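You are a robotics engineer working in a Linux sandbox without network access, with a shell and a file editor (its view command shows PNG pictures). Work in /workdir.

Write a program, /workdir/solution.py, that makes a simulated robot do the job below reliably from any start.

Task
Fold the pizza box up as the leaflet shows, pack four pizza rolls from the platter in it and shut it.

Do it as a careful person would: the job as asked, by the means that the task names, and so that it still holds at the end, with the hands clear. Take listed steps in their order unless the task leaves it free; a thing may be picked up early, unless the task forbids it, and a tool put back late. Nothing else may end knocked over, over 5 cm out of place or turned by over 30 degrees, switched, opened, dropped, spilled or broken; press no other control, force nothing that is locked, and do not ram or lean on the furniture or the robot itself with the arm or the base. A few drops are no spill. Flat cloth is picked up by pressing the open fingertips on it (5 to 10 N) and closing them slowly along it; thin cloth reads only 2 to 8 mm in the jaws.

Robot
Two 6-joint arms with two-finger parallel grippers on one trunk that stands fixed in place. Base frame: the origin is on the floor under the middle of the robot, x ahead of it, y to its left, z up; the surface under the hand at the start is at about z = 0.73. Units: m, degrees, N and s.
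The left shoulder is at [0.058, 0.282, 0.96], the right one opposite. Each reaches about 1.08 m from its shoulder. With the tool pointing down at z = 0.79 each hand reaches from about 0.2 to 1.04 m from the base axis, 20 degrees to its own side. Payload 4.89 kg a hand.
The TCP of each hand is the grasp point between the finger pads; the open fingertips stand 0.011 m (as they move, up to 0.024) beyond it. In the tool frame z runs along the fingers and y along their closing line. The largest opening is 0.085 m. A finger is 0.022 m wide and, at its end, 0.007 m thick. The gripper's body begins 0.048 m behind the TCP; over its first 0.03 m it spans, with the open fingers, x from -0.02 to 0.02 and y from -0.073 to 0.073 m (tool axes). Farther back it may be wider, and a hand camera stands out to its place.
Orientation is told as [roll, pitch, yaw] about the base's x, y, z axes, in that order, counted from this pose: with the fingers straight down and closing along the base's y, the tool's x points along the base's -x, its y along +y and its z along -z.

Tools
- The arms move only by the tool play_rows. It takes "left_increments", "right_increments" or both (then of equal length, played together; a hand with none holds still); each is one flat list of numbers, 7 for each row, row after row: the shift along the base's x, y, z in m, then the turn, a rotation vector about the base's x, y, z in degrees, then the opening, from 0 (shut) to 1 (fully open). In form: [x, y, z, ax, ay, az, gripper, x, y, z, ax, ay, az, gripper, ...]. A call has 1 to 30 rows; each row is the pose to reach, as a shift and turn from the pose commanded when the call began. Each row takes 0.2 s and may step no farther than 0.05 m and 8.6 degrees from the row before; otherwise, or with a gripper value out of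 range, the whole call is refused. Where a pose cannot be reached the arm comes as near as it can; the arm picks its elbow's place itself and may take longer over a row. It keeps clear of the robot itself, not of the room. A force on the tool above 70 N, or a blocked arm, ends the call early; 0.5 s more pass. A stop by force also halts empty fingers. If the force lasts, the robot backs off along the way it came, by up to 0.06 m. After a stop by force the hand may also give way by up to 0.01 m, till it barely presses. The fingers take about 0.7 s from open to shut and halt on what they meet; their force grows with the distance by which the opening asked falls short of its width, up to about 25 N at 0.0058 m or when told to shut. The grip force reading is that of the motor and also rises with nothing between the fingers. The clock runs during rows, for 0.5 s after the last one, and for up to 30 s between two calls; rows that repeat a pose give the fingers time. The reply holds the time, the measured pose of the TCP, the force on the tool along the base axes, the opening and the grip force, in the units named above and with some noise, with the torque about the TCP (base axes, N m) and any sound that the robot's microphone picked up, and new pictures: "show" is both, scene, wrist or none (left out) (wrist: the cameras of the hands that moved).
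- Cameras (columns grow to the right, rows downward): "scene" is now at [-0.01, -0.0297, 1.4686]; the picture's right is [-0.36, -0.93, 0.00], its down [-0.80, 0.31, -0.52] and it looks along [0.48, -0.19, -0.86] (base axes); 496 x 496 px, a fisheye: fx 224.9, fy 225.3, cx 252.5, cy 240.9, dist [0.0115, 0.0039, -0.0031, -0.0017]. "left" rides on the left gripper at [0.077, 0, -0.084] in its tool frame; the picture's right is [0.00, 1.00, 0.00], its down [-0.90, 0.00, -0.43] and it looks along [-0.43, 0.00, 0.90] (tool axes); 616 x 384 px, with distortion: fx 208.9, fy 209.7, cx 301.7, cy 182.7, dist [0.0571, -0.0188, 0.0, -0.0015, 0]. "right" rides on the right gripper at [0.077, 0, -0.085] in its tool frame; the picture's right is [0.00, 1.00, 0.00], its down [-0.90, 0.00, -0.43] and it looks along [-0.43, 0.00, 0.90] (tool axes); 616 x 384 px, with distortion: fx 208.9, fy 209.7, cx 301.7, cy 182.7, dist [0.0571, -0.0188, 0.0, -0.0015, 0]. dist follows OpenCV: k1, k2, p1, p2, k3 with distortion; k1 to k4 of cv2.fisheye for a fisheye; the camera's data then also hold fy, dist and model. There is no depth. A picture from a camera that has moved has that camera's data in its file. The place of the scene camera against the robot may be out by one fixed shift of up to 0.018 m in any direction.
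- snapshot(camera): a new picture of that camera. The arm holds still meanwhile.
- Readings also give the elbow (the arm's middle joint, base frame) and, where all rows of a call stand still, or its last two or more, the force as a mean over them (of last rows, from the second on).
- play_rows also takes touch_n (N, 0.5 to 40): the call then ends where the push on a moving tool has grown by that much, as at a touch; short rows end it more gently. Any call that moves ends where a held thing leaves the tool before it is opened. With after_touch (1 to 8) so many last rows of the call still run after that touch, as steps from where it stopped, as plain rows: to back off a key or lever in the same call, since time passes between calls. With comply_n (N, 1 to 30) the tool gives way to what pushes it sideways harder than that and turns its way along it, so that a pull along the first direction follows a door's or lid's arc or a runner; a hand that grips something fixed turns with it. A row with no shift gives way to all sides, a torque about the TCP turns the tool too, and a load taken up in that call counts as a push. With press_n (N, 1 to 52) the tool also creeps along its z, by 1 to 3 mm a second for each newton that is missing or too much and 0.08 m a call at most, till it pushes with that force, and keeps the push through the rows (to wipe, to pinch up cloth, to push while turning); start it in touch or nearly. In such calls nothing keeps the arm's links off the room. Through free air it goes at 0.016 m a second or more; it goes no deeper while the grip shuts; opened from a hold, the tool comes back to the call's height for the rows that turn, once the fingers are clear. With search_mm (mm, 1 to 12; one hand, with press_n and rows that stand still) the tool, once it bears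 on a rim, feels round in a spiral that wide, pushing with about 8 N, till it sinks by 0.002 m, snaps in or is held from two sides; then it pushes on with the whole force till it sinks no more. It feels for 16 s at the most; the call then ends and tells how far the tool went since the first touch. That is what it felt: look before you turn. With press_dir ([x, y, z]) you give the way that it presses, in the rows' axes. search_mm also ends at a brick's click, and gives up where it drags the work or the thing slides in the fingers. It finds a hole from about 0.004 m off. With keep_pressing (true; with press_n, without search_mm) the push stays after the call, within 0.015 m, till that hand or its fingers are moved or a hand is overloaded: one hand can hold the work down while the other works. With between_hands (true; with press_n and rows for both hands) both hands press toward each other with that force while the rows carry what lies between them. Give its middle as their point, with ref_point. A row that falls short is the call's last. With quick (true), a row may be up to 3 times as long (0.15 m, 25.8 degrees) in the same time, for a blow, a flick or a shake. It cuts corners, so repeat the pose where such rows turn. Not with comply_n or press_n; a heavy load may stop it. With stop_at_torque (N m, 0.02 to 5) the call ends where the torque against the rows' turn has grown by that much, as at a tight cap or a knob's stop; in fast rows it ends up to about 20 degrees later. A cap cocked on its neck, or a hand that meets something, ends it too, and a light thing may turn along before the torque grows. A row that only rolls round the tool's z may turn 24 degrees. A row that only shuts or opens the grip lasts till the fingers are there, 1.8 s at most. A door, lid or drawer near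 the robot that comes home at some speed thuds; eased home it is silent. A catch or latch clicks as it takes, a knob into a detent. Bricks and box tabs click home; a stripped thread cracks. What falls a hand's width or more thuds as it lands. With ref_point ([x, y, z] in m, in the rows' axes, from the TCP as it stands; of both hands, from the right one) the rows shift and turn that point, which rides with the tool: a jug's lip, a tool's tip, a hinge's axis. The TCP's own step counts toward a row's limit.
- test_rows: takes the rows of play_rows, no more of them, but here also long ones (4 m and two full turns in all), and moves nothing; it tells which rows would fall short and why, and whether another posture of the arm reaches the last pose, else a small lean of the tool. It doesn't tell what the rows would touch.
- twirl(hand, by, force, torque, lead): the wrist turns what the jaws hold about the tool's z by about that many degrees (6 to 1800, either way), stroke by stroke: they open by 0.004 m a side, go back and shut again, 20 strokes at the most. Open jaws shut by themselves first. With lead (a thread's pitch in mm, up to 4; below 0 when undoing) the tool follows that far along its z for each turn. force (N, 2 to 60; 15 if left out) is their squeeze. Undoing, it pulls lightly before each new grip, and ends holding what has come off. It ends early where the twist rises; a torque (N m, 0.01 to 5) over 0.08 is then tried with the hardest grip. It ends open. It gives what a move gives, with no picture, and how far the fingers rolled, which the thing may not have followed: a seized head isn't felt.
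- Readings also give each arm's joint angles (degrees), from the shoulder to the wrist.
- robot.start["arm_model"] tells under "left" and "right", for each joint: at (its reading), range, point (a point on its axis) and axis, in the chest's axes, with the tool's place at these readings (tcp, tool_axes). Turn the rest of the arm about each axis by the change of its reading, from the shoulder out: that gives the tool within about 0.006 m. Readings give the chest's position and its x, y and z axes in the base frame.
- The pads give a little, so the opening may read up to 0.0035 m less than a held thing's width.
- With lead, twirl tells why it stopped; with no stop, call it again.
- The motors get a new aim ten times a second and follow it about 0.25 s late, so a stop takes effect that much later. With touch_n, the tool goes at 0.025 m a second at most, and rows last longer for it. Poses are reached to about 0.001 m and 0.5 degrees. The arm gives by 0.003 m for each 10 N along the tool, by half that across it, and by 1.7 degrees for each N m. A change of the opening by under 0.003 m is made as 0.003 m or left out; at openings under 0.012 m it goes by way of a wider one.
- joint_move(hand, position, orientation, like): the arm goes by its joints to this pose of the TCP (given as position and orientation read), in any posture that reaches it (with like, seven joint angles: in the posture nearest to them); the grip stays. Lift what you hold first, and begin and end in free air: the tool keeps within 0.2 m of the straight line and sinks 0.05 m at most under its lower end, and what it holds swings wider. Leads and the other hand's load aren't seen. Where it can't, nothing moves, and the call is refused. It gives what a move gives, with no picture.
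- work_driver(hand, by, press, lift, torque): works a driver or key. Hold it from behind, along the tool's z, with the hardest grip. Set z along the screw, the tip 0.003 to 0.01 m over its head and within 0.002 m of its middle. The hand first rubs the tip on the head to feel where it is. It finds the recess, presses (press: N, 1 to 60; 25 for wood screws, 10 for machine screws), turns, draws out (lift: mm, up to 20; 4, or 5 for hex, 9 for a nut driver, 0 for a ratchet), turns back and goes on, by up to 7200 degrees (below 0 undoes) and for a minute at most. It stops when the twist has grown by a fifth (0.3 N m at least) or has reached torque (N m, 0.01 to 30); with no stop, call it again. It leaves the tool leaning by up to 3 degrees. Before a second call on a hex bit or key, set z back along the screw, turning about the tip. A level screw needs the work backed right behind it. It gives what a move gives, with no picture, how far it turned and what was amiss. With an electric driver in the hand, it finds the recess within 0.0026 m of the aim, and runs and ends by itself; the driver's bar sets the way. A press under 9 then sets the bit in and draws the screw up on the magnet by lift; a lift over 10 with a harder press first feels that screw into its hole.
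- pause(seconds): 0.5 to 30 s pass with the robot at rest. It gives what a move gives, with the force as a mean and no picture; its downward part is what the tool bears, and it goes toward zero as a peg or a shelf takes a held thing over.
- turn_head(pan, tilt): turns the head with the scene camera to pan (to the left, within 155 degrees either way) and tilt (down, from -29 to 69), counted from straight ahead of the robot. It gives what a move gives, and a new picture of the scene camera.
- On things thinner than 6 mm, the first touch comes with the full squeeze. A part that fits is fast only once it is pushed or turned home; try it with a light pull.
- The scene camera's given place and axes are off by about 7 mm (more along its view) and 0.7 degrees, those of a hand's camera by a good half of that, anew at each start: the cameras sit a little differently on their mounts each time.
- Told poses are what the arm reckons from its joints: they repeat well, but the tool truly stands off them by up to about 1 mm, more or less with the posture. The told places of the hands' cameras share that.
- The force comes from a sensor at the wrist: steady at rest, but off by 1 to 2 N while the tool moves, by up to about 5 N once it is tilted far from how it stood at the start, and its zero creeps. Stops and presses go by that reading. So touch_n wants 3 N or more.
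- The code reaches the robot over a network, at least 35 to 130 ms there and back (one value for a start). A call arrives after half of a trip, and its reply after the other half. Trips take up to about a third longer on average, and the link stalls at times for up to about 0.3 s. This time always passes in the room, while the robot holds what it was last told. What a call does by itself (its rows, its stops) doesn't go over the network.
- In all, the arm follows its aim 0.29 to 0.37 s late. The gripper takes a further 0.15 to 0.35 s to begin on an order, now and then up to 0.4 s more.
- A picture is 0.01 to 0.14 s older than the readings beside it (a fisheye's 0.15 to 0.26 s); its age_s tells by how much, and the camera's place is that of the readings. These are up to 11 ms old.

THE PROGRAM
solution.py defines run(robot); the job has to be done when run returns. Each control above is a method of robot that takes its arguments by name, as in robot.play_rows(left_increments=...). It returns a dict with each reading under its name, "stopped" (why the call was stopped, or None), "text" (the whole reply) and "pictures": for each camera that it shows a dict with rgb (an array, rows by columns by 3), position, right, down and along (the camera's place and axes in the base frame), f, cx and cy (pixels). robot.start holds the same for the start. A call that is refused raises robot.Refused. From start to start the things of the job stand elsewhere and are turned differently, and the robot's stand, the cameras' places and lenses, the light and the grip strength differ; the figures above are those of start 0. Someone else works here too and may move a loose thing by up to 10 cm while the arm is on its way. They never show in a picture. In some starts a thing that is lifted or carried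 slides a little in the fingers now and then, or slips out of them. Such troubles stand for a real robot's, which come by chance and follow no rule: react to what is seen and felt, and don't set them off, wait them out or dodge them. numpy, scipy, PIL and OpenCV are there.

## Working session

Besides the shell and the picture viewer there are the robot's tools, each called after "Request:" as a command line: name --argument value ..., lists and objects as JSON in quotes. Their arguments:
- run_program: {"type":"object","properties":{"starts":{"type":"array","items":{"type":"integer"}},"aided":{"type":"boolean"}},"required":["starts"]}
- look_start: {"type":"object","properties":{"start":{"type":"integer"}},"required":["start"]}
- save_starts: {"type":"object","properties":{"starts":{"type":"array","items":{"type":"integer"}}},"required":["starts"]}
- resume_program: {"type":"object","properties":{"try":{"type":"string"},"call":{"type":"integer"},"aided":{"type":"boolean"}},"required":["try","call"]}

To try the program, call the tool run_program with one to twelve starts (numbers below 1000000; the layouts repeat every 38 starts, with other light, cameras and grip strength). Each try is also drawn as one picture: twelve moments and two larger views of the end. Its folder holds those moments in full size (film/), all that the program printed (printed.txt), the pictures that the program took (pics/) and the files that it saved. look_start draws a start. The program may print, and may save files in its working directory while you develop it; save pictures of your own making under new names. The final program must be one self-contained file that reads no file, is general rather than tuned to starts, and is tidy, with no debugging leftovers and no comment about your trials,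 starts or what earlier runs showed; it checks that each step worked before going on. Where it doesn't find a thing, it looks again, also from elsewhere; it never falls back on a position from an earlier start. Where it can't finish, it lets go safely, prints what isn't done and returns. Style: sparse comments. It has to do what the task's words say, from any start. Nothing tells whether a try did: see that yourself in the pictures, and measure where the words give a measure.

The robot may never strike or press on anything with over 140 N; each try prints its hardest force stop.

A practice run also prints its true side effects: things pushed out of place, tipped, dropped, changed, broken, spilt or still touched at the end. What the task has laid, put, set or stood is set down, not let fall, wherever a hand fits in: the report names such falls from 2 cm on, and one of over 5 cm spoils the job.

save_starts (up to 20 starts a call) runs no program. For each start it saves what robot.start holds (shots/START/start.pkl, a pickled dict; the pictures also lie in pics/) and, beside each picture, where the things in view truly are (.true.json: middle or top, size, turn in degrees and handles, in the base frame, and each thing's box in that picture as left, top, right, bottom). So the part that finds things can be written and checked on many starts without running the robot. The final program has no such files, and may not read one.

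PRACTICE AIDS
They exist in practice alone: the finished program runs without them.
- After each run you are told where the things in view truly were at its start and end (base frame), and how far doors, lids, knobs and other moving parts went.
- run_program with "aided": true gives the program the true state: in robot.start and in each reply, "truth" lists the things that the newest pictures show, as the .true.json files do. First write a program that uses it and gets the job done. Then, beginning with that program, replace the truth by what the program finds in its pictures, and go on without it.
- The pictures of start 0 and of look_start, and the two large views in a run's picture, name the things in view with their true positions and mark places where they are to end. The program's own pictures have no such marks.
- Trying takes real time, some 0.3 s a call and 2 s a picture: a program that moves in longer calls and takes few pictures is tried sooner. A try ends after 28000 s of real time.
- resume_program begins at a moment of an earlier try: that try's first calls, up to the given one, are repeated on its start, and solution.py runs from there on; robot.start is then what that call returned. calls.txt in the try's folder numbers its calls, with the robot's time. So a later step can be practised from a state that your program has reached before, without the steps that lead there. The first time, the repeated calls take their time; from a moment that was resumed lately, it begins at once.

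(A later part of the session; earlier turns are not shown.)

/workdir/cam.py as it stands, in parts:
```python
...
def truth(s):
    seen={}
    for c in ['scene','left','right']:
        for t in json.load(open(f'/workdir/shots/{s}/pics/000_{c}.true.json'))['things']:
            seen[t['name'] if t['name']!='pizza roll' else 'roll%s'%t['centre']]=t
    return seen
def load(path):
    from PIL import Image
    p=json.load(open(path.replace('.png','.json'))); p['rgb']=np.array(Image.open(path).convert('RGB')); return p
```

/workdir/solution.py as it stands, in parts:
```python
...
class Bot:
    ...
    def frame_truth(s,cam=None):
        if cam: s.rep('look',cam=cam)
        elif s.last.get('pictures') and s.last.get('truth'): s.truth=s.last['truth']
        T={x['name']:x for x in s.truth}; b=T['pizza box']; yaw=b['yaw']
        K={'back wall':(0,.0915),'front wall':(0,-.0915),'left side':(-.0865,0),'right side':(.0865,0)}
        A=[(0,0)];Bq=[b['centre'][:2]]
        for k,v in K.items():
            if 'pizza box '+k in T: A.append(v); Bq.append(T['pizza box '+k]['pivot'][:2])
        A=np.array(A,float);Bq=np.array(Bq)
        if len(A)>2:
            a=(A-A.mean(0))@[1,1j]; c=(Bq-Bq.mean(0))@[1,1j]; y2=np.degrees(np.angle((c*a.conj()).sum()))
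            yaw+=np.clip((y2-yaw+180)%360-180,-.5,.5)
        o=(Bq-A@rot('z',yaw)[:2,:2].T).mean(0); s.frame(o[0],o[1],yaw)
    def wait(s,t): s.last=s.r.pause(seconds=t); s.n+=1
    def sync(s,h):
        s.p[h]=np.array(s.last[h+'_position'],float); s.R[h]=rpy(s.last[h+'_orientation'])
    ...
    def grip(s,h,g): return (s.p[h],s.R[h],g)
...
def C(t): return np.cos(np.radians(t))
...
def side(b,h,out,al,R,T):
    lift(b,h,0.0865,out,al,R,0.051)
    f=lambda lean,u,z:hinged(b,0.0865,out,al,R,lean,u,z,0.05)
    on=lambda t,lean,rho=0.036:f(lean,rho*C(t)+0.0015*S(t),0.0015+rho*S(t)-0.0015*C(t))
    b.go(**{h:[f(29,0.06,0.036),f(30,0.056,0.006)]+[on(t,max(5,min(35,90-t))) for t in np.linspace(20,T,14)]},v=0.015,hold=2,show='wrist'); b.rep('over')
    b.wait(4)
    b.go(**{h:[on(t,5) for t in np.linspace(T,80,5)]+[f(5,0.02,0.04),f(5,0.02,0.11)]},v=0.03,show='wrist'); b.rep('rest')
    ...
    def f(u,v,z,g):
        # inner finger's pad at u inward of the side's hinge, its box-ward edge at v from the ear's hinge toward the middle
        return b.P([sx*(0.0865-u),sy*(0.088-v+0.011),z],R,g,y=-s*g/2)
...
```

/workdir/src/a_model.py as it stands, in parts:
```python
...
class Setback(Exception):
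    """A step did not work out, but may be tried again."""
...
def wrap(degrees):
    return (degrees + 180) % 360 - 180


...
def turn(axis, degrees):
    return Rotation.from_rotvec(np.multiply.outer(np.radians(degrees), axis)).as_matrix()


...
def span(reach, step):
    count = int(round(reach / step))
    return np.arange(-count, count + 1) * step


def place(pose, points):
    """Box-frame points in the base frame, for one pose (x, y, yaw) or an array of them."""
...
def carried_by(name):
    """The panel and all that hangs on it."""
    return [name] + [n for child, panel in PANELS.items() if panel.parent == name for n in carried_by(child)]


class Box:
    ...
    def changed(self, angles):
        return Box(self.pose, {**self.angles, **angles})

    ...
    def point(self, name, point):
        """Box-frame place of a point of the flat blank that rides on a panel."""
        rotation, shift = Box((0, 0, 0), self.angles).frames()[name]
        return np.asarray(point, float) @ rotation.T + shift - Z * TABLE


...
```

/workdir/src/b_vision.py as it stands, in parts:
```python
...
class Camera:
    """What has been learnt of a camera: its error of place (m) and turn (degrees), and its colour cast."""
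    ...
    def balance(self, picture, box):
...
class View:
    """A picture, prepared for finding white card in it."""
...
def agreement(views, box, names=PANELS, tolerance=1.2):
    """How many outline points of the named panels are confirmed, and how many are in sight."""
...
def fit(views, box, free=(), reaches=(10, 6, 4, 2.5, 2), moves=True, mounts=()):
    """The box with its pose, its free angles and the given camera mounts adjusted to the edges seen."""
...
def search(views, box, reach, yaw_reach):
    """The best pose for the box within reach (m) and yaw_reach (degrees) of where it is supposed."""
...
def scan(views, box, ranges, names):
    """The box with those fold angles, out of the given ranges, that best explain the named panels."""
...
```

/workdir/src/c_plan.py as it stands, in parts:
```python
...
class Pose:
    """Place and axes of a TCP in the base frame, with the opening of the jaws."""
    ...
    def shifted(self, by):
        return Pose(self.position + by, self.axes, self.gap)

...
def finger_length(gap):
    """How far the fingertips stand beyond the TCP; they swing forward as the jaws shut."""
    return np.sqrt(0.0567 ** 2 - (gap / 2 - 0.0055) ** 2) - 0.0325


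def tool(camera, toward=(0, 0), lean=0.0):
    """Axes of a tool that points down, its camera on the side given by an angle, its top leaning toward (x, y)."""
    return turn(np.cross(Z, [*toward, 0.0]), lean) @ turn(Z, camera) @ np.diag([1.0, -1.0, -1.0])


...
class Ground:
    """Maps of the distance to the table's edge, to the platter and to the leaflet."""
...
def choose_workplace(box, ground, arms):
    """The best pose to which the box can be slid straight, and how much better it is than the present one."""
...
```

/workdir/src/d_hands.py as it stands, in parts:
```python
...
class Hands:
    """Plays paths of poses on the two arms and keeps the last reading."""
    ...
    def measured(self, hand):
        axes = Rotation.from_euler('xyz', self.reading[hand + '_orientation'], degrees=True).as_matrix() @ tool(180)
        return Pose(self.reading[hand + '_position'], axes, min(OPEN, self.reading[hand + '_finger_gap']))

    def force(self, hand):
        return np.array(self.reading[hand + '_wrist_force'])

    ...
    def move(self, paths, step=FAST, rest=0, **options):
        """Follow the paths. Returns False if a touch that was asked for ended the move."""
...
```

View /workdir/tmp/a.png

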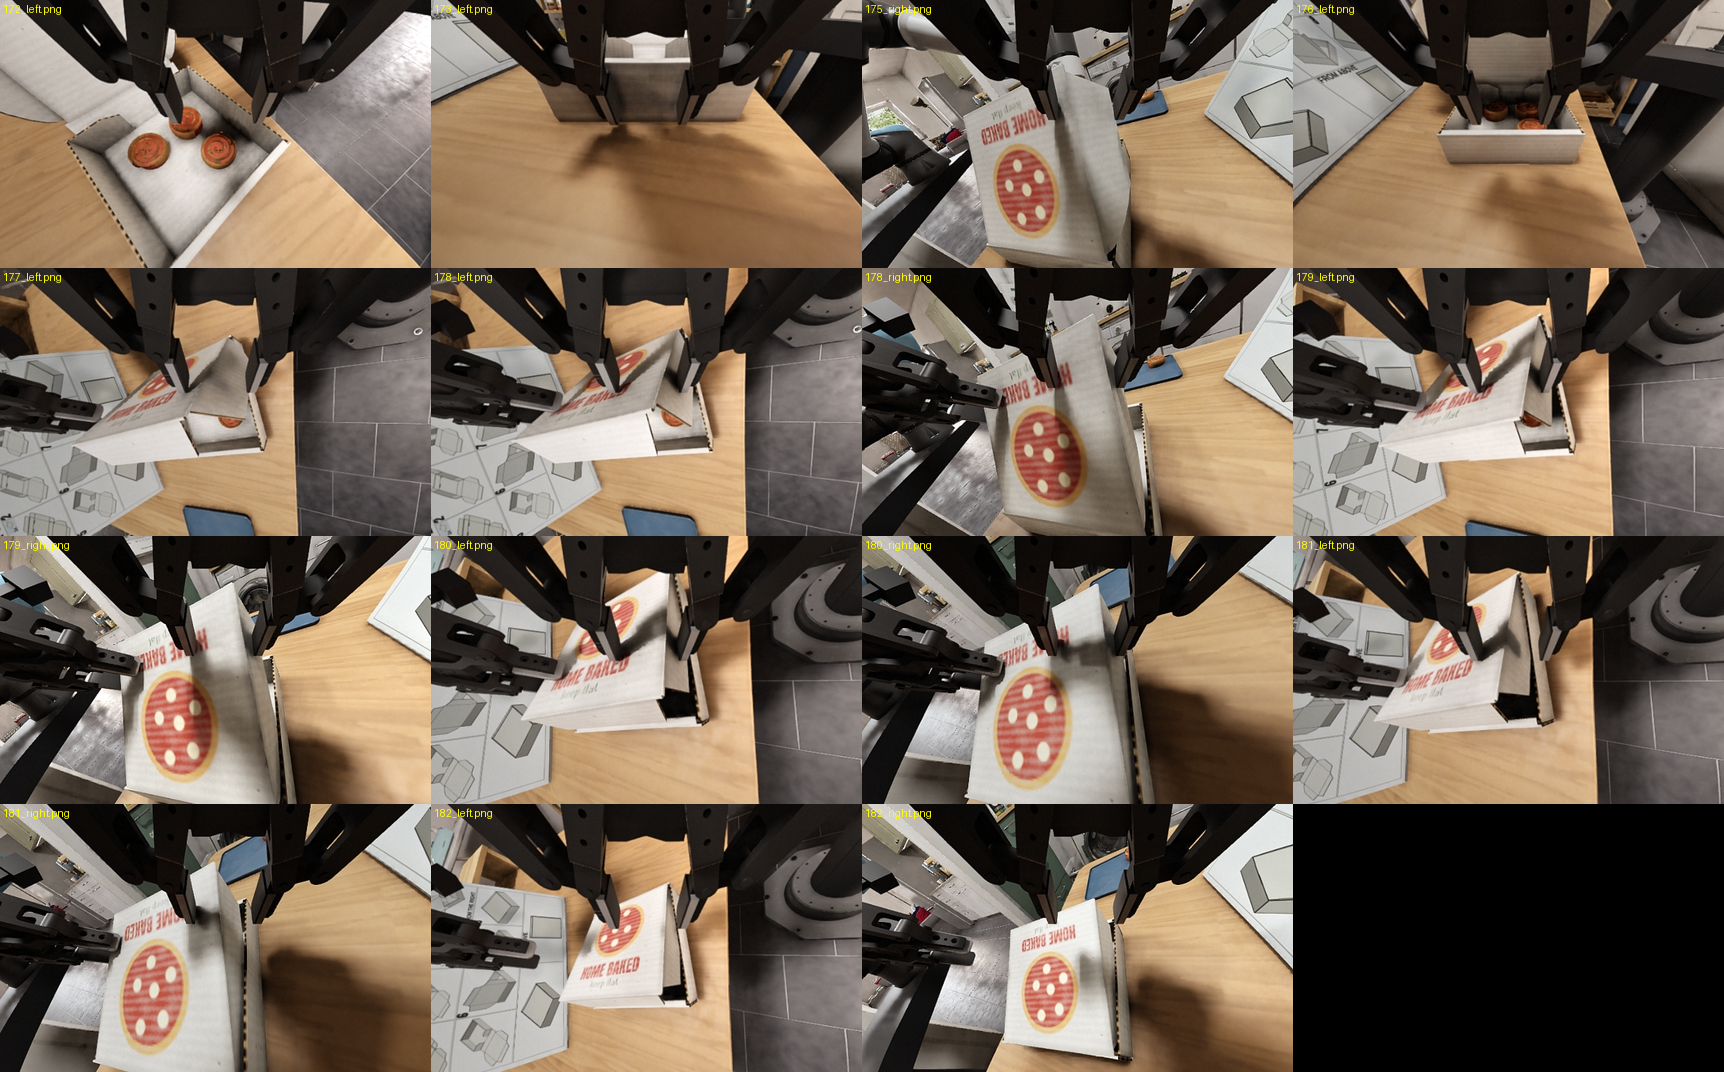

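```bash
cd /workdir && cat > src/e_bench.py <<'EOF'


# ---------------------------------------------------------------- working on the box

HOVER, ABOVE_LEAFLET = 0.12, 0.31
FINGER_HALF = 0.011
END = {LEFT: -1, RIGHT: 1}
OTHER = {LEFT: RIGHT, RIGHT: LEFT}


def fingertip(box, point, axes, gap, pad=0 * X, edge=0 * X):
    """The pose that puts the fingertips at a box-frame point; pad picks a finger and edge a corner, by direction."""
    spot = [FINGER_HALF * np.sign(axes[:, 0] @ edge), gap / 2 * np.sign(axes[:, 1] @ pad), finger_length(gap)]
    return Pose(place(box.pose, point - axes @ spot), turn(Z, box.pose[2]) @ axes, gap)


class Crease:
    """Poses of a hand whose jaws close across a crease that lies on the table."""

    def __init__(self, box, camera, outward, point):
        self.box, self.camera, self.outward, self.origin = box, camera, outward, np.array([*point, 0.0])

    def pose(self, lean, out, up, gap=0.05, pad=1):
        axes = tool(self.camera, self.outward[:2], lean)
        return fingertip(self.box, self.origin + out * self.outward + up * Z, axes, gap, pad * self.outward)

    def behind(self, angle, radius, lean):
        """The tip of the outer pad against the outer face of a panel that stands at this angle."""
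        half = CARD / 2
        return self.pose(lean, radius * cos(angle) + half * sin(angle), half + radius * sin(angle) - half * cos(angle))


class Bench:
    """The hands, the cameras and what is known of the box."""

    def __init__(self, robot):
        self.robot, self.hands = robot, Hands(robot)
        self.arms = {hand: Arm(robot.start, hand) for hand in HANDS}
        self.cameras = {name: Camera(name) for name in ('scene', *HANDS)}
        self.box = self.ground = self.holder = None

    def view(self, name):
        return View(self.cameras[name], self.robot.snapshot(camera=name)['pictures'][name])

    def look(self, *names, hands=HANDS):
        """Find the box afresh and measure the fold angles of the named panels."""
        views = [self.view(hand) for hand in hands]
        box = track(views, self.box, names)
        if box is None:
            raise Setback('the box is not seen clearly')
        moved = np.abs(place(box.pose, BORNE) - place(self.box.pose, BORNE)).max()
        self.box = box
        return moved

    def angle(self, name):
        return self.box.angles[name]

    def expect(self, angles):
        self.box = self.box.changed(angles)

    def lookout(self, hand, y=None, height=HOVER):
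        """A pose over the hand's own end of the box, from which its camera sees along the box."""
        y = END[hand] * 0.11 if y is None else y
        return fingertip(self.box, (0, y, height), tool(CAMERA_SIDE[hand], (0, END[hand]), 10), 0.05)

    def clearance(self):
        """A height at which the fingertips pass over all of the box."""
        return max(HOVER, 0.03 + max(self.box.point(name, PANELS[name].corners)[:, 2].max() for name in PANELS))

    def travel(self, goals):
        self.hands.travel(goals, self.clearance())

    def hold(self, hand, y, force=36, worker_y=None):
        """Press the box on the table with one hand, which keeps pressing while the other works."""
        if self.holder == (hand, y):
            return
        self.let_go()

        def pose(height):
            return fingertip(self.box, (0, y, height), tool(CAMERA_SIDE[hand], (0, END[hand]), 20), 0.04)

        worker_y = y - END[hand] * 0.17 if worker_y is None else worker_y
        for _ in range(3):
            self.travel({hand: pose(0.09), OTHER[hand]: self.lookout(OTHER[hand], worker_y, self.clearance())})
            if self.look() < 0.01:
                break
        self.hands.move({hand: [pose(0.06), pose(0.0115)]}, STEADY)
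        self.holder = hand, y
        self.hands.move({hand: [pose(0.0115)]}, rest=2, press_n=force, press_dir=[0, 0, -1], keep_pressing=True)
        if self.hands.force(hand)[2] < 0.7 * force or self.look() > 0.012:
            raise Setback('the box is not held down')

    def let_go(self):
        if self.holder:
            hand, self.holder = self.holder[0], None
            self.hands.sync(hand)
            self.hands.move({hand: [self.hands.aim[hand].shifted(0.04 * Z)]}, STEADY, rest=1)
            self.hands.sync(hand)

    def prise(self, hand, crease, length, top=50, follow=0.5):
        """Lift a flat panel: press a pad against its cut edge, swing it up and let it spring back."""
        hands, beside = self.hands, length + 0.007
        outward = turn(Z, self.box.pose[2]) @ crease.outward
        self.travel({hand: crease.pose(4, beside, 0.065)})
        hands.move({hand: [crease.pose(4, beside, 0.007)]}, STEADY, rest=1)
        idle = hands.force(hand)
        probe = crease.pose(4, beside, -0.0025)
        hands.move({hand: [probe]}, SLOW, rest=1)
        floor = 0.0
        if hands.force(hand)[2] - idle[2] > 2:
            floor = hands.measured(hand).position[2] - probe.position[2] - 0.0021
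        if floor > 0.0025:
            raise Setback('a finger landed on the card instead of beside it')
        radius = length - 0.006
        hands.move({hand: [crease.pose(4, beside, floor), crease.pose(4, radius, floor)]}, 0.003, rest=1)
        push = (hands.force(hand) - idle) @ outward
        if push < 3:
            raise Setback('the finger missed the edge of the card')
        radius -= np.clip((12.5 - push) / 1700, -0.002, 0.004)
        swing = [crease.pose(4 + follow * a, radius * cos(a), floor + (radius + 0.002) * sin(a))
                 for a in range(0, top + 1, 5)]
        hands.move({hand: swing[:1] * 2 + swing}, STEADY, rest=1)
        lifted = (hands.force(hand) - idle) @ outward > 3
        hands.move({hand: [crease.pose(4 + follow * top, length + 0.008, 0.75 * length * sin(top) + 0.006)]}, STEADY)
        if not lifted:
            raise Setback('the card slipped off the finger')

    def bend(self, hand, crease, length, start, end, dwell, least_lean=5):
        """Get the outer finger under a raised panel, carry it round and keep it there while the crease sets."""
        angles = np.linspace(max(20, start - 15), end, 14)
        leans = np.clip(90 - angles, least_lean, 33)
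        out, up = length * cos(start) + 0.007, np.clip(length * sin(start) - 0.012, 0.0055, 0.028)
        if self.hands.aim[hand].tip()[2] > TABLE + 0.09:
            self.travel({hand: crease.pose(leans[0], out, 0.07)})
        path = [crease.pose(leans[0], out, up)] + [crease.behind(a, length - 0.014, k) for a, k in zip(angles, leans)]
        self.hands.move({hand: path}, STEADY, rest=1)
        self.hands.wait(dwell)

    def fold(self, hand, name, crease, length, end, dwell):
        """Fold a panel well past its place, so that it stays up when it springs back."""
        start = self.angle(name)
        if start < 10:
            self.prise(hand, crease, length)
            start = 13
        self.expect({name: 0.52 * end})
        self.bend(hand, crease, length, start, end, dwell)
        out = length * cos(0.42 * end) + 0.006
        back = [crease.behind(a, length - 0.014, 5) for a in np.linspace(end, 0.5 * end, 5)]
        self.hands.move({hand: back + [crease.pose(5, out, 0.036), crease.pose(5, out, HOVER)]}, 0.03, rest=1)
        self.look(name)

    def recover(self):
        """Take both hands off the box and find out how it stands now."""
        self.let_go()
        for hand in HANDS:
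            self.hands.sync(hand)
            if self.hands.aim[hand].gap < 0.04:
                self.hands.grip(hand, 0.05)
        height = max(0.17, self.clearance())
        self.hands.travel({hand: self.lookout(hand, END[hand] * 0.14, height) for hand in HANDS}, height)
EOF
cat > src/f_setup.py <<'EOF'


# ---------------------------------------------------------------- finding and placing the blank

def find_blank(bench):
    """Search the table for the flat blank, with the hands and the head moved if it is not seen at first."""
    hands, pictures = bench.hands, bench.robot.start['pictures']
    for ahead, aside, pan in ((0.5, 0.2, 0), (0.65, 0.15, -25), (0.55, 0.35, 25), (None, None, None)):
        views = {name: View(bench.cameras[name], picture) for name, picture in pictures.items()}
        close = [views[hand] for hand in HANDS]
        box = fit(close, search(views.values(), Box((0.64, 0.02, 0)), 0.44, 176))
        found, seen = agreement(close, box, tolerance=3)
        if found > max(50, 0.55 * seen):
            bench.box = box
            for name, picture in pictures.items():
                bench.cameras[name].balance(picture, box)
            return
        if ahead:
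            goals = {hand: Pose((ahead, -END[hand] * aside, TABLE + 0.36), tool(180), OPEN) for hand in HANDS}
            hands.travel(goals, ABOVE_LEAFLET)
            bench.robot.turn_head(pan=pan, tilt=55)
            pictures = {name: bench.view(name).picture for name in bench.cameras}
    raise Setback('the blank is not found')


def survey(bench):
    """Map the table, the platter and the leaflet from high above the blank."""
    goals = {}
    for hand, y in ((LEFT, -0.2), (RIGHT, 0.2)):
        pose = fingertip(bench.box, (0.03, y, ABOVE_LEAFLET), tool(0), OPEN)
        offset = (pose.position - bench.arms[hand].base) * [1, 1, 0]
        distance = np.linalg.norm(offset)
        goals[hand] = pose.shifted(offset * (np.clip(distance, 0.42, 0.8) / distance - 1))
    bench.hands.travel(goals, ABOVE_LEAFLET)
    views = [bench.view(name) for name in bench.cameras]
    box = track(views[1:], bench.box, tolerance=3)
    if box is None:
        find_blank(bench)
        raise Setback('the blank was lost from sight')
    bench.box = box
    bench.ground = Ground(views, box)


def drag_poses(bench, hand, way):
    """Fingertip poses that keep to one spot of the blank all the way, with the least lean that reach allows."""
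    arm, y = bench.arms[hand], -0.03 if hand == LEFT else 0.22
    options = []
    for lean, x, camera in itertools.product((0, 15, 30), (0, -0.04, 0.04), (0, CAMERA_SIDE[hand])):
        for sign in (1, -1) if lean else (1,):
            axes = tool(camera, (sign * cos(camera), sign * sin(camera)), lean)
            poses = [fingertip(Box(pose), (x, y, FINGER_HALF * sin(lean) - 0.001), axes, 0.06) for pose in way]
            margin = min(arm.margin(p.position + h * Z, p.axes) for p in poses for h in (0, HOVER))
            options.append((min(margin, 0.02) - 1e-4 * lean - 0.01 * abs(x), poses))
    return max(options, key=lambda option: option[0])[1]


def slide_to_workplace(bench):
    """Slide the blank to where both hands reach all round it, clear of the platter and the leaflet."""
    hands = bench.hands
    for _ in range(4):
        goal, gain = choose_workplace(bench.box, bench.ground, bench.arms)
        if gain < 0.01 ** 2:
            return
        way = np.linspace(bench.box.pose, goal, 10)
        paths = {hand: drag_poses(bench, hand, way) for hand in HANDS}
        hands.travel({hand: path[0].shifted(0.09 * Z) for hand, path in paths.items()}, HOVER)
        if bench.look() > 0.015:
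            continue
        hands.move({hand: [path[0].shifted(0.02 * Z)] for hand, path in paths.items()}, 0.03)
        hands.move({hand: path[:1] for hand, path in paths.items()}, SLOW, rest=1)
        bench.box = Box(goal)
        hands.move(paths, STEADY, rest=1)
        hands.move({hand: [path[-1].shifted(HOVER * Z)] for hand, path in paths.items()}, 0.03, rest=1)
        bench.look()


def calibrate(bench):
    """Learn how the hand cameras sit on their mounts from several views of the flat blank."""
    views, box = [], bench.box
    for camera, height, left_y, right_y in ((0, 0.16, -0.08, 0.2), (0, 0.05, -0.1, 0.25),
                                            (90, 0.13, -0.1, 0.22), (90, 0.05, -0.04, 0.12)):
        bench.hands.travel({hand: fingertip(box, (0, y, height), tool(END[hand] * camera), OPEN)
                            for hand, y in ((LEFT, left_y), (RIGHT, right_y))}, 0.05)
        views += [bench.view(hand) for hand in HANDS]
    mounts = [bench.cameras[hand].mount for hand in HANDS]
    box = fit(views, box, reaches=(14, 10, 6, 4, 2.5, 2, 2), mounts=mounts)
    if any(found < 0.6 * seen for found, seen in (agreement([view], box) for view in views)):
        for mount in mounts:
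            mount[:] = 0
        raise Setback('the views of the blank do not agree')
    bench.box = box


def set_up(bench):
    if bench.box is None:
        find_blank(bench)
    survey(bench)
    slide_to_workplace(bench)
    calibrate(bench)
EOF
cat > src/g_fold.py <<'EOF'


# ---------------------------------------------------------------- folding

def raise_side(bench, sx):
    name = 'side', sx
    bench.hold(LEFT, -0.035)
    bench.fold(RIGHT, name, Crease(bench.box, 90, sx * X, (sx * HALF_X, 0.045)), WALL, 160, 7)
    if bench.angle(name) < 72:
        raise Setback('a side does not stay up')


def fold_ear(bench, sx, sy):
    """Sweep the ear round with the inner finger, then squeeze it against its side."""
    hand, name = LEFT if sy < 0 else RIGHT, ('ear', sx, sy)
    bench.hold(OTHER[hand], -sy * 0.035)
    hands, box, axes = bench.hands, bench.box, tool(CAMERA_SIDE[hand], (0, sy), 5)

    def pose(inward, along, gap=0.07, height=0.022):
        return fingertip(box, (sx * (HALF_X - inward), sy * (EAR_Y - along), height), axes, gap, -sx * X, -sy * Y)

    radius, squeezed = 0.04, 152
    sweep_in = [pose(radius * sin(a) - 0.004 - FINGER_HALF * cos(a), -radius * cos(a) - 0.0015 * sin(a))
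                for a in range(0, 91, 15)] + [pose(radius * sin(a), -radius * cos(a) - 0.0015) for a in (105, 120, 130)]
    inward = 0.036 * np.tan(np.radians(180 - squeezed)) + 0.0015 / cos(180 - squeezed)
    bench.travel({hand: pose(-0.03, -0.03, height=0.075)})
    hands.move({hand: [pose(-0.03, -0.03)] + sweep_in}, STEADY)
    bench.expect({name: 87})
    hands.move({hand: [pose(inward + 0.004, 0.033, 0.05), pose(inward, 0.036, inward + 0.0025)]}, STEADY, rest=4)
    hands.wait(4)
    hands.move({hand: [pose(inward + 0.003, 0.033, 0.06)] * 3
                + [pose(0.04, 0.008), pose(0.043, -0.012), pose(0.043, -0.012, height=HOVER)]}, 0.03, rest=1)
    bench.look(('side', sx), name)
    if bench.angle(name) < 72:
        raise Setback('an ear does not stay in')


def raise_front(bench):
    """Bend the inner wall up, take it by its faces and draw the front wall upright with it."""
    bench.hold(RIGHT, 0.035)
    hands, length = bench.hands, 0.055
    upper = Crease(bench.box, 0, -Y, (0, -0.1445))
    start = bench.angle('top') + bench.angle('inner') + bench.angle('front')
    if start < 10:
        bench.prise(LEFT, upper, length, top=60, follow=0.25)
        start = 15
    bench.expect({'top': 83, 'inner': 6})
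    bench.bend(LEFT, upper, 0.05 + 0.004, start, 160, 2, least_lean=15)
    back = [upper.behind(a, 0.04, max(0, 15 * (a - 90) / 70)) for a in np.linspace(160, 70, 8)]
    hands.move({LEFT: back + [upper.pose(0, 0, 0.035, 0.03, 0), upper.pose(0, 0, 0.035, 0, 0)]}, STEADY, rest=5)
    if hands.measured(LEFT).gap < 0.0015:
        raise Setback('the inner wall is not between the fingers')
    lower = Crease(bench.box, 0, -Y, (0, -HALF_Y))

    def carry(angle, gap=0.0):
        lean = -min(15, angle / 3)
        return lower.pose(lean, 0.053 * cos(angle) + 0.0335 * sin(lean),
                          0.0015 + 0.053 * sin(angle) + 0.0335 * cos(lean), gap, 0)

    bench.expect({'front': 48, 'top': 46, 'inner': 4})
    hands.move({LEFT: [carry(a) for a in range(5, 91, 5)]}, STEADY, rest=1)
    hands.wait(2)
    hands.move({LEFT: [carry(a) for a in (82, 74, 67, 60)] + [carry(60, OPEN)] * 4}, STEADY, rest=1)
    hands.move({LEFT: [carry(60, OPEN).shifted(0.06 * Z)]}, 0.03, rest=1)
    bench.look('front', 'top')
    if bench.angle('front') < 25:
        raise Setback('the front wall does not stay up')


def roll_over(bench):
    """Roll the inner wall down over the ears and squeeze it until its tabs click into the slots."""
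    bench.hold(RIGHT, 0.035)
    hands, wall = bench.hands, Crease(bench.box, 0, -Y, (0, -HALF_Y))

    def arc(angle):
        inward, lean = 0.002 + 0.042 * sin(angle), np.interp(angle, [50, 90, 120, 150], [40, 25, 10, 0])
        return wall.pose(lean, -inward, 0.053 + 0.042 * cos(angle), (inward + 0.0025) / cos(lean), -1)

    hands.travel({LEFT: wall.pose(40, 0.05, 0.13, 0.046, -1)}, 0.14)
    hands.move({LEFT: [wall.pose(40, 0.05, 0.085, 0.046, -1), wall.pose(40, 0.01, 0.09, 0.046, -1)]}, STEADY)
    hands.move({LEFT: [arc(a) for a in range(50, 151, 5)]}, STEADY, rest=1)
    squeeze = [wall.pose(0, 0.002 - max(gap, 0.0098) / 2, 0.016, gap, 0) for gap in (0.018, 0.012, 0.0)]
    hands.move({LEFT: squeeze[:1] * 3 + squeeze[1:2] * 3 + squeeze[2:]}, STEADY, rest=6)
    thickness = hands.measured(LEFT).gap
    hands.grip(LEFT, 0.05)
    hands.move({LEFT: [wall.pose(0, 0, HOVER, 0.05, 0)]}, 0.03, rest=1)
    bench.expect({'front': 90, 'top': 80, 'inner': 99, **dict.fromkeys(SIDES, 89), ('ear', -1, -1): 90, ('ear', 1, -1): 90})
    bench.look('front')
    if thickness > 0.0115 or bench.angle('front') < 80:
        raise Setback('the tabs are not in their slots')
    bench.expect({'front': 90})


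LID_REACH = WALL + LID_LENGTH


def raise_back(bench):
    """Take the lid by its flap, stand the back wall up, and lay the lid down again for its own creases."""
    bench.hold(LEFT, -0.03, worker_y=0.28)
    hands, box = bench.hands, bench.box
    crease = Crease(box, 0, Y, (0, LID_END))
    start = bench.angle('flap')
    if start < 10:
        bench.prise(RIGHT, crease, FLAP)
        start = 13
    bench.expect({'flap': 50})
    bench.bend(RIGHT, crease, FLAP, start, 100, 0.5)

    def carry(angle, gap=0.0):
        lean = angle / 5
        hinge = np.array([0, HALF_Y + LID_REACH * cos(angle), CARD / 2 + LID_REACH * sin(angle)])
        return fingertip(box, hinge + 0.022 * np.array([0, -sin(lean), cos(lean)]), tool(0, (0, -1), lean), gap)

    hands.move({RIGHT: [carry(0, 0.025), carry(0)]}, STEADY, rest=5)
    if hands.measured(RIGHT).gap < 0.0015:
        raise Setback('the flap is not between the fingers')
    hands.move({RIGHT: [carry(a) for a in range(4, 97, 4)]}, 0.02, rest=2)
    hands.move({RIGHT: [carry(a) for a in range(92, -1, -4)]}, 0.02, rest=2)
    bench.hold(LEFT, 0.18, worker=False)
    hands.move({RIGHT: [carry(0, 0.07)] * 4 + [carry(0, 0.07).shifted(0.1 * Z)]}, 0.03, rest=1)
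    bench.look('flap')


def crease_flap(bench):
    bench.hold(LEFT, 0.18)
    bench.fold(RIGHT, 'flap', Crease(bench.box, 0, Y, (0, LID_END)), FLAP, 182, 8)
    if bench.angle('flap') < 80:
        raise Setback('the flap does not stay up')


def crease_wing(bench, sx):
    name = 'wing', sx
    bench.hold(LEFT, 0.18)
    bench.fold(RIGHT, name, Crease(bench.box, 90, sx * X, (sx * LID_X, 0.245)), WING, 120, 4)
    if bench.angle(name) < 40:
        raise Setback('a wing does not stay up')


def raise_lid(bench):
    """Push the lid up and over the base, so that its crease gives and it stays up."""
    bench.hold(LEFT, -0.04, worker_y=0.28)
    bench.look('back')
    hands, wall = bench.hands, Crease(bench.box, 0, Y, (0, HALF_Y))
    start = bench.angle('back') + bench.angle('lid') * LID_LENGTH / LID_REACH

    def under(angle, radius=LID_REACH):
        return wall.pose(35, radius * cos(angle) - 0.015 * sin(35), CARD / 2 + radius * sin(angle) - 0.015 * cos(35), OPEN)

    def rising(angles, radius):
        return [wall.pose(35, radius * cos(a), radius * sin(a), OPEN) for a in angles]

    def closing(angles):
        return [wall.pose(35, -0.152 * cos(a), WALL + 0.0017 + 0.152 * sin(a), OPEN) for a in angles]

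    bench.travel({RIGHT: under(start, 0.24).shifted(0.07 * Z)})
    hands.move({RIGHT: [under(start, 0.24)] + [under(a) for a in np.arange(start, 61, 4)]}, STEADY)
    bench.expect({'back': 41, 'lid': 18})
    hands.move({RIGHT: rising(range(60, 91, 5), 0.205) + closing(range(85, 49, -5))}, 0.02, rest=1)
    hands.wait(3)
    hands.move({RIGHT: closing(range(55, 91, 5)) + rising(range(85, 44, -5), 0.215)}, 0.03, rest=1)
    hands.move({RIGHT: [wall.pose(35, 0.2, 0.25, OPEN)]}, 0.03, rest=1)
    bench.look('back', 'lid')
    if bench.angle('back') + bench.angle('lid') < 35:
        raise Setback('the lid does not stay up')
    bench.let_go()
EOF
python3 - <<'EOF'
import re
s=open('/workdir/src/e_bench.py').read()
s=s.replace("""    def hold(self, hand, y, force=36, worker_y=None):
""","""    def hold(self, hand, y, force=36, worker_y=None, worker=True):
""").replace("""        for _ in range(3):
            self.travel({hand: pose(0.09), OTHER[hand]: self.lookout(OTHER[hand], worker_y, self.clearance())})
""","""        for _ in range(3):
            aside = {OTHER[hand]: self.lookout(OTHER[hand], worker_y, self.clearance())} if worker else {}
            self.travel({hand: pose(0.09), **aside})
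""")
open('/workdir/src/e_bench.py','w').write(s)
EOF
cat >> src/b_vision.py <<'EOF'


def track(views, box, names=(), tolerance=1.5):
    """The box as the views show it, with the named fold angles measured; None if they do not confirm it."""
    for reach in (0, 0.12):
        guess = search(views, box, reach, 32) if reach else box
        guess = fit(views, guess, reaches=(8, 4))
        for name in names:
            guess = scan(views, guess, {name: guess.angles[name] + span(110, 5)}, carried_by(name))
        guess = fit(views, guess, names, reaches=(5, 3, 2, 2))
        found, seen = agreement(views, guess, tolerance=tolerance)
        if found > max(30, 0.55 * seen):
            return guess
    return None
EOF
cat > src/y_run.py <<'EOF'


# ---------------------------------------------------------------- the job

STEPS = [
    ('place the blank', set_up),
    ('raise the left side', raise_side, -1),
    ('raise the right side', raise_side, 1),
    ('fold in the left back ear', fold_ear, -1, 1),
    ('fold in the right back ear', fold_ear, 1, 1),
    ('fold in the left front ear', fold_ear, -1, -1),
    ('fold in the right front ear', fold_ear, 1, -1),
    ('raise the front wall', raise_front),
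    ('roll the front wall over', roll_over),
    ('raise the back wall', raise_back),
    ('fold the flap', crease_flap),
    ('fold the left wing', crease_wing, -1),
    ('fold the right wing', crease_wing, 1),
    ('raise the lid', raise_lid),
]


def perform(bench, title, step, *arguments):
    for _ in range(3):
        try:
            step(bench, *arguments)
            return True
        except Setback as setback:
            print(f'{title}: {setback}')
            bench.recover()
    return False


def run(robot):
    bench = Bench(robot)
    for index, step in enumerate(STEPS):
        if not perform(bench, *step):
            print('Not done:', ', '.join(title for title, *_ in STEPS[index:]))
            return
EOF
cat > src/z_dev.py <<'EOF'


# ---------------------------------------------------------------- DEV HARNESS
import pickle, time, os, traceback
np.set_printoptions(precision=4, suppress=True, linewidth=200)
TN = {'back wall': 'back', 'left back ear': ('ear', -1, 1), 'right back ear': ('ear', 1, 1), 'left front ear': ('ear', -1, -1),
      'right front ear': ('ear', 1, -1), 'lid': 'lid', 'left lid wing': ('wing', -1), 'right lid wing': ('wing', 1),
      'left side': ('side', -1), 'right side': ('side', 1), 'lid flap': 'flap', 'inner wall': 'inner', 'wall top': 'top', 'front wall': 'front'}
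SHORT = dict(zip(TN.values(), 'BW LBE RBE LFE RFE LID LW RW LS RS FL IW WT FW'.split()))


class Spy:
    def __init__(s, robot, calls):
        s.r, s.start, s.Refused, s.calls, s.T, s.pics, s.rolls, s.t = robot, robot.start, robot.Refused, calls, {}, [], [], 0
        s.log = open('moves.txt', 'w'); s.bench = None; s.note(robot.start)

    def note(s, r):
        s.t = r['t']
        if r.get('pictures'):
            s.pics += list(r['pictures'].items())
            for x in r.get('truth') or []:
                if x['name'] == 'pizza roll':
                    s.rolls = [q for q in s.rolls if np.hypot(*np.subtract(q['centre'][:2], x['centre'][:2])) > .03] + [x]
                else:
                    s.T[x['name']] = dict(x, t=r['t'])

    def __getattr__(s, name):
        def call(**k):
            r = getattr(s.r, name)(**k); s.calls += 1; s.note(r)
            if name != 'snapshot' and s.bench and s.bench.box:
                B = turn(Z, s.bench.box.pose[2]); o = place(s.bench.box.pose, [0, 0, 0]); f = lambda v: '(' + ' '.join('%.1f' % x for x in v) + ')'
                who = [fr.name for fr in traceback.extract_stack() if fr.name not in ('call', 'move', 'perform', 'run', '<module>')][-2:]
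                a = '#%d t%.0f %s' % (s.calls, r['t'], '.'.join(who))
                for h in HANDS:
                    R = Rotation.from_euler('xyz', r[h + '_orientation'], degrees=True).as_matrix() @ tool(180)
                    tip = Pose(r[h + '_position'], R, min(OPEN, r[h + '_finger_gap'])).tip()
                    a += ' %s%s F%s g%.1f' % (h[0].upper(), f(B.T @ (tip - o) * 1000), f(B.T @ r[h + '_wrist_force']), r[h + '_finger_gap'] * 1000)
                ex = [l[:110] for l in r['text'].split('\n') if 'heard' in l or 'short by' in l]
                if r.get('stopped'): ex.append(r['stopped'][:90])
                print(a, *ex, file=s.log, flush=True)
                if ex: print('   #%d' % s.calls, '.'.join(who), *ex)
            return r
        return call

    def truebox(s):
        if 'pizza box' not in s.T: return None
        T = s.T; b = T['pizza box']; yaw = b['yaw']
        K = {'back wall': (0, .0915), 'front wall': (0, -.0915), 'left side': (-.0865, 0), 'right side': (.0865, 0), 'lid': (0, .1425), 'lid flap': (0, .3155)}
        A = [(0, 0)]; Bq = [b['centre'][:2]]
        for k, v in K.items():
            x = T.get('pizza box ' + k)
            if x and abs(x['pivot'][2] - .7315) < .002 and abs(x['t'] - b['t']) < 1.5: A.append(v); Bq.append(x['pivot'][:2])
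        A = np.array(A, float); Bq = np.array(Bq)
        if len(A) > 2:
            a = (A - A.mean(0)) @ [1, 1j]; c = (Bq - Bq.mean(0)) @ [1, 1j]
            yaw += np.clip(wrap(np.degrees(np.angle((c * a.conj()).sum())) - yaw), -.5, .5)
        o = (Bq - A @ turn(Z, yaw)[:2, :2].T).mean(0)
        return Box((*o, yaw)).changed({v: T['pizza box ' + k]['now'] for k, v in TN.items() if 'pizza box ' + k in T})


_track = track
def track(views, box, names=(), **k):
    spy = SPY[0]; t0 = time.time(); got = _track(views, box, names, **k); true = spy.truebox()
    who = [fr.name for fr in traceback.extract_stack() if fr.name not in ('track', 'look', 'perform', 'run', '<module>')][-1]
    pickle.dump(dict(pics=[(v.name, v.picture, spy.bench.cameras[v.name].mount.copy(), spy.bench.cameras[v.name].tint) for v in views], prior=vars(box),
                     names=names, true=true and vars(true), who=who, k=k), open('look%03d.pkl' % spy.calls, 'wb'))
    a = '  #%d t%.0f %s' % (spy.calls, spy.t, who); bad = got is None
    if got: a += ' %d/%d' % agreement(views, got, tolerance=1.5)
    else: a += ' LOST'
    if got and true:
        e = turn(Z, true.pose[2]).T @ [*(got.pose - true.pose)[:2], 0] * 1000
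        a += ' err %.1f %.1f %.1f' % (e[0], e[1], wrap(got.pose[2] - true.pose[2])); bad = np.abs(e).max() > 4
        bad |= any(abs(got.angles[n] - true.angles[n]) > 8 for n in names)
    if got and not true: a += ' %s' % got.pose + ''.join(' %s=%.0f' % (SHORT[n], got.angles[n]) for n in names)
    if true:
        if spy.T['pizza box'].get('tilt'): a += ' tilt%s' % spy.T['pizza box']['tilt']
        ref = got or box
        a += ''.join(' %s=%.0f/%.0f' % (SHORT[n], ref.angles[n], true.angles[n]) for n in SHORT if n in names or abs(ref.angles[n] - true.angles[n]) > 3)
    print(a + (' BAD' if bad else ''), '%.1fs' % (time.time() - t0))
    if bad and true and CHEAT and who != 'survey':
        true.pose[2] = box.pose[2] + wrap(true.pose[2] - box.pose[2]); return true
    return got


SPY = [None]
def run(robot):
    state = pickle.load(open(RESUME, 'rb')) if RESUME else None
    spy = SPY[0] = Spy(robot, state['calls'] if state else 0)
    if state:
        bench = Bench.__new__(Bench); bench.robot = spy; bench.hands = Hands(spy)
        mk = lambda C, d: (lambda o: (o.__dict__.update(d), o)[1])(C.__new__(C))
        bench.__dict__.update(state['plain'])
        bench.arms = {h: mk(Arm, d) for h, d in state['arms'].items()}; bench.cameras = {h: mk(Camera, d) for h, d in state['cameras'].items()}
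        bench.box = mk(Box, state['box']); bench.ground = mk(Ground, state['ground']); bench.hands.aim = {h: mk(Pose, d) for h, d in state['aim'].items()}
        spy.T = state['T']
    else:
        bench = Bench(spy)
    spy.bench = bench
    for index, step in enumerate(STEPS):
        if state and index < state['index']: continue
        if index >= UNTIL: return
        if index:
            pickle.dump(dict(index=index, calls=spy.calls, arms={h: vars(a) for h, a in bench.arms.items()}, cameras={h: vars(a) for h, a in bench.cameras.items()},
                             box=vars(bench.box), ground=vars(bench.ground), aim={h: vars(a) for h, a in bench.hands.aim.items()}, T=spy.T,
                             plain={k: v for k, v in vars(bench).items() if k not in ('robot', 'hands', 'arms', 'cameras', 'box', 'ground')}), open('state%02d.pkl' % index, 'wb'))
        print('[%d] #%d t%.0f %s' % (index, spy.calls, spy.t, step[0]), bench.box.pose.round(3) if bench.box else '')
        if not perform(bench, *step):
            print('Not done:', step[0]); return
    print('ALL DONE #%d t%.0f' % (spy.calls, spy.t))
EOF
cat > build.sh <<'EOF'
#!/bin/bash
# build.sh final | build.sh dev [until] [cheat] [runNo stage]
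cd /workdir
cat src/[a-y]_*.py > solution.py
if [ "$1" = dev ]; then
  R=None; if [ -n "$4" ]; then R="'$(ls -d /workdir/runs/$4_*)/state$(printf %02d $5).pkl'"; python3 -c "
import pickle;print('resume',$R,'call',pickle.load(open($R,'rb'))['calls'])"; fi
  printf "\nUNTIL, CHEAT, RESUME = ${2:-99}, ${3:-0}, $R\n" >> solution.py
  cat src/z_dev.py >> solution.py
fi
python3 -m py_compile solution.py && wc -l solution.py
EOF
chmod +x build.sh && ./build.sh dev 99 1 && python3 - <<'EOF'
import sys; sys.path.insert(0,'/workdir')
import cam
print([sum(k.startswith('roll') for k in cam.truth(s)) for s in range(38)])
EOF
```

```text
1254 solution.py
[4, 4, 4, 4, 4, 4, 4, 4, 4, 4, 4, 4, 4, 4, 4, 4, 4, 4, 4, 4, 4, 4, 4, 4, 4, 4, 4, 4, 4, 4, 4, 4, 4, 4, 4, 4, 4, 4]
```

Request:
run_program --starts '[25]' --aided true

```text
start 25: the program crashed; ended at 8 s after 2 calls; force stops 0; side effects: none; picture: runs/033_start25/film.png
truly, at the start (base frame, m): pizza box middle [0.645, -0.137, 0.731], turned 144.0 degrees; pizza roll middle [0.817, 0.108, 0.745], turned 124.0 degrees; pizza box inside top [0.644, -0.138, 0.733], turned 144.0 degrees; pizza roll middle [0.866, 0.176, 0.745], turned 54.0 degrees; pizza roll middle [0.941, 0.122, 0.745], turned -166.0 degrees; pizza roll middle [0.892, 0.054, 0.745], turned -96.0 degrees; pizza box back wall middle [0.576, -0.231, 0.731], turned to -0.0 degrees (shut 90.0, open 0.0); pizza box left back ear middle [0.667, -0.297, 0.731], turned to 0.0 degrees (shut 90.0, open 0.0); pizza box lid middle [0.51, -0.322, 0.731], turned to 0.0 degrees (shut 90.0, open 0.0); pizza box left lid wing middle [0.59, -0.385, 0.731], turned to 0.0 degrees (shut 90.0, open 0.0); pizza box left side middle [0.736, -0.203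, 0.731], turned to 0.0 degrees (shut 90.0, open 0.0); pizza box right back ear middle [0.486, -0.165, 0.731], turned to 0.0 degrees (shut 90.0, open 0.0); pizza box right lid wing middle [0.426, -0.264, 0.731], turned to 0.0 degrees (shut 90.0, open 0.0); pizza box right side middle [0.555, -0.07, 0.731], turned to 0.0 degrees (shut 90.0, open 0.0); pizza box lid flap middle [0.446, -0.408, 0.731], turned to 0.0 degrees (shut 90.0, open 0.0); pizza box leaflet middle [0.91, -0.307, 0.863], turned -118.0 degrees
truly, at the end (base frame, m): pizza box middle [0.645, -0.137, 0.731], turned 144.0 degrees; pizza roll middle [0.817, 0.108, 0.745], turned 124.0 degrees; pizza box inside top [0.644, -0.138, 0.733], turned 144.0 degrees; pizza roll middle [0.866, 0.176, 0.745], turned 54.0 degrees; pizza roll middle [0.941, 0.122, 0.745], turned -166.0 degrees; pizza roll middle [0.892, 0.054, 0.745], turned -96.0 degrees; pizza box inner wall middle [0.748, 0.004, 0.731], turned to 0.0 degrees (shut 90.0, open 0.0); pizza box lid middle [0.51, -0.322, 0.731], turned to 0.0 degrees (shut 90.0, open 0.0); pizza box wall top middle [0.732, -0.019, 0.731], turned to -0.0 degrees (shut 90.0, open 0.0); pizza box right lid wing middle [0.426, -0.264, 0.731], turned to 0.0 degrees (shut 90.0, open 0.0); pizza box back wall middle [0.576, -0.231, 0.731], turned to -0.0 degrees (shut 90.0, open 0.0); pizza box front wall middle [0.714, -0.042, 0.731], turned to -0.0 degrees (shut 90.0, open 0.0); pizza box right front ear middle [0.624, 0.024, 0.731], turned to -0.0 degrees (shut 90.0, open 0.0); pizza box right back ear middle [0.486, -0.165, 0.731], turned to 0.0 degrees (shut 90.0, open 0.0); pizza box left lid wing middle [0.59, -0.385, 0.731], turned to 0.0 degrees (shut 90.0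, open 0.0); pizza box lid flap middle [0.446, -0.408, 0.731], turned to 0.0 degrees (shut 90.0, open 0.0)
truly, parts that move: pizza box back wall turns from 90 (shut) to 0 (open) degrees: -0 at the start, -0 to -0 on the way, -0 at the end; pizza box left back ear turns from 90 (shut) to 0 (open) degrees: 0 at the start, 0 to 0 on the way, 0 at the end; pizza box lid turns from 90 (shut) to 0 (open) degrees: 0 at the start, 0 to 0 on the way, 0 at the end; pizza box left lid wing turns from 90 (shut) to 0 (open) degrees: 0 at the start, 0 to 0 on the way, 0 at the end; pizza box left side turns from 90 (shut) to 0 (open) degrees: 0 at the start, 0 to 0 on the way, 0 at the end; pizza box right back ear turns from 90 (shut) to 0 (open) degrees: 0 at the start, 0 to 0 on the way, 0 at the end; pizza box right lid wing turns from 90 (shut) to 0 (open) degrees: 0 at the start, 0 to 0 on the way, 0 at the end; pizza box right side turns from 90 (shut) to 0 (open) degrees: 0 at the start, 0 to 0 on the way, 0 at the end
[0] #0 t0 place the blank 
Traceback (most recent call last):
  File "solution.py", line 1252, in run
    if not perform(bench, *step):
           ~~~~~~~^^^^^^^^^^^^^^
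  File "solution.py", line 1130, in perform
    step(bench, *arguments)
    ~~~~^^^^^^^^^^^^^^^^^^^
  File "solution.py", line 937, in set_up
    survey(bench)
    ~~~~~~^^^^^^^
  File "solution.py", line 875, in survey
    views = [bench.view(name) for name in bench.cameras]
             ~~~~~~~~~~^^^^^^
  File "solution.py", line 722, in view
    return View(self.cameras[name], self.robot.snapshot(camera=name)['pictures'][name])
                                    ~~~~~~~~~~~~~~~~~~~^^^^^^^^^^^^^
  File "solution.py", line 1174, in call
    r = getattr(s.r, name)(**k); s.calls += 1; s.note(r)
                                               ~~~~~~^^^
  File "solution.py", line 1163, in note
    s.t = r['t']
          ~^^^^^
KeyError: 't'
```

```bash
cd /workdir && sed -i "s/s.t = r\['t'\]/s.t = r.get('t', s.t)/; s/dict(x, t=r\['t'\])/dict(x, t=s.t)/" src/z_dev.py && ./build.sh dev 99 1
```

```text
1254 solution.py
```

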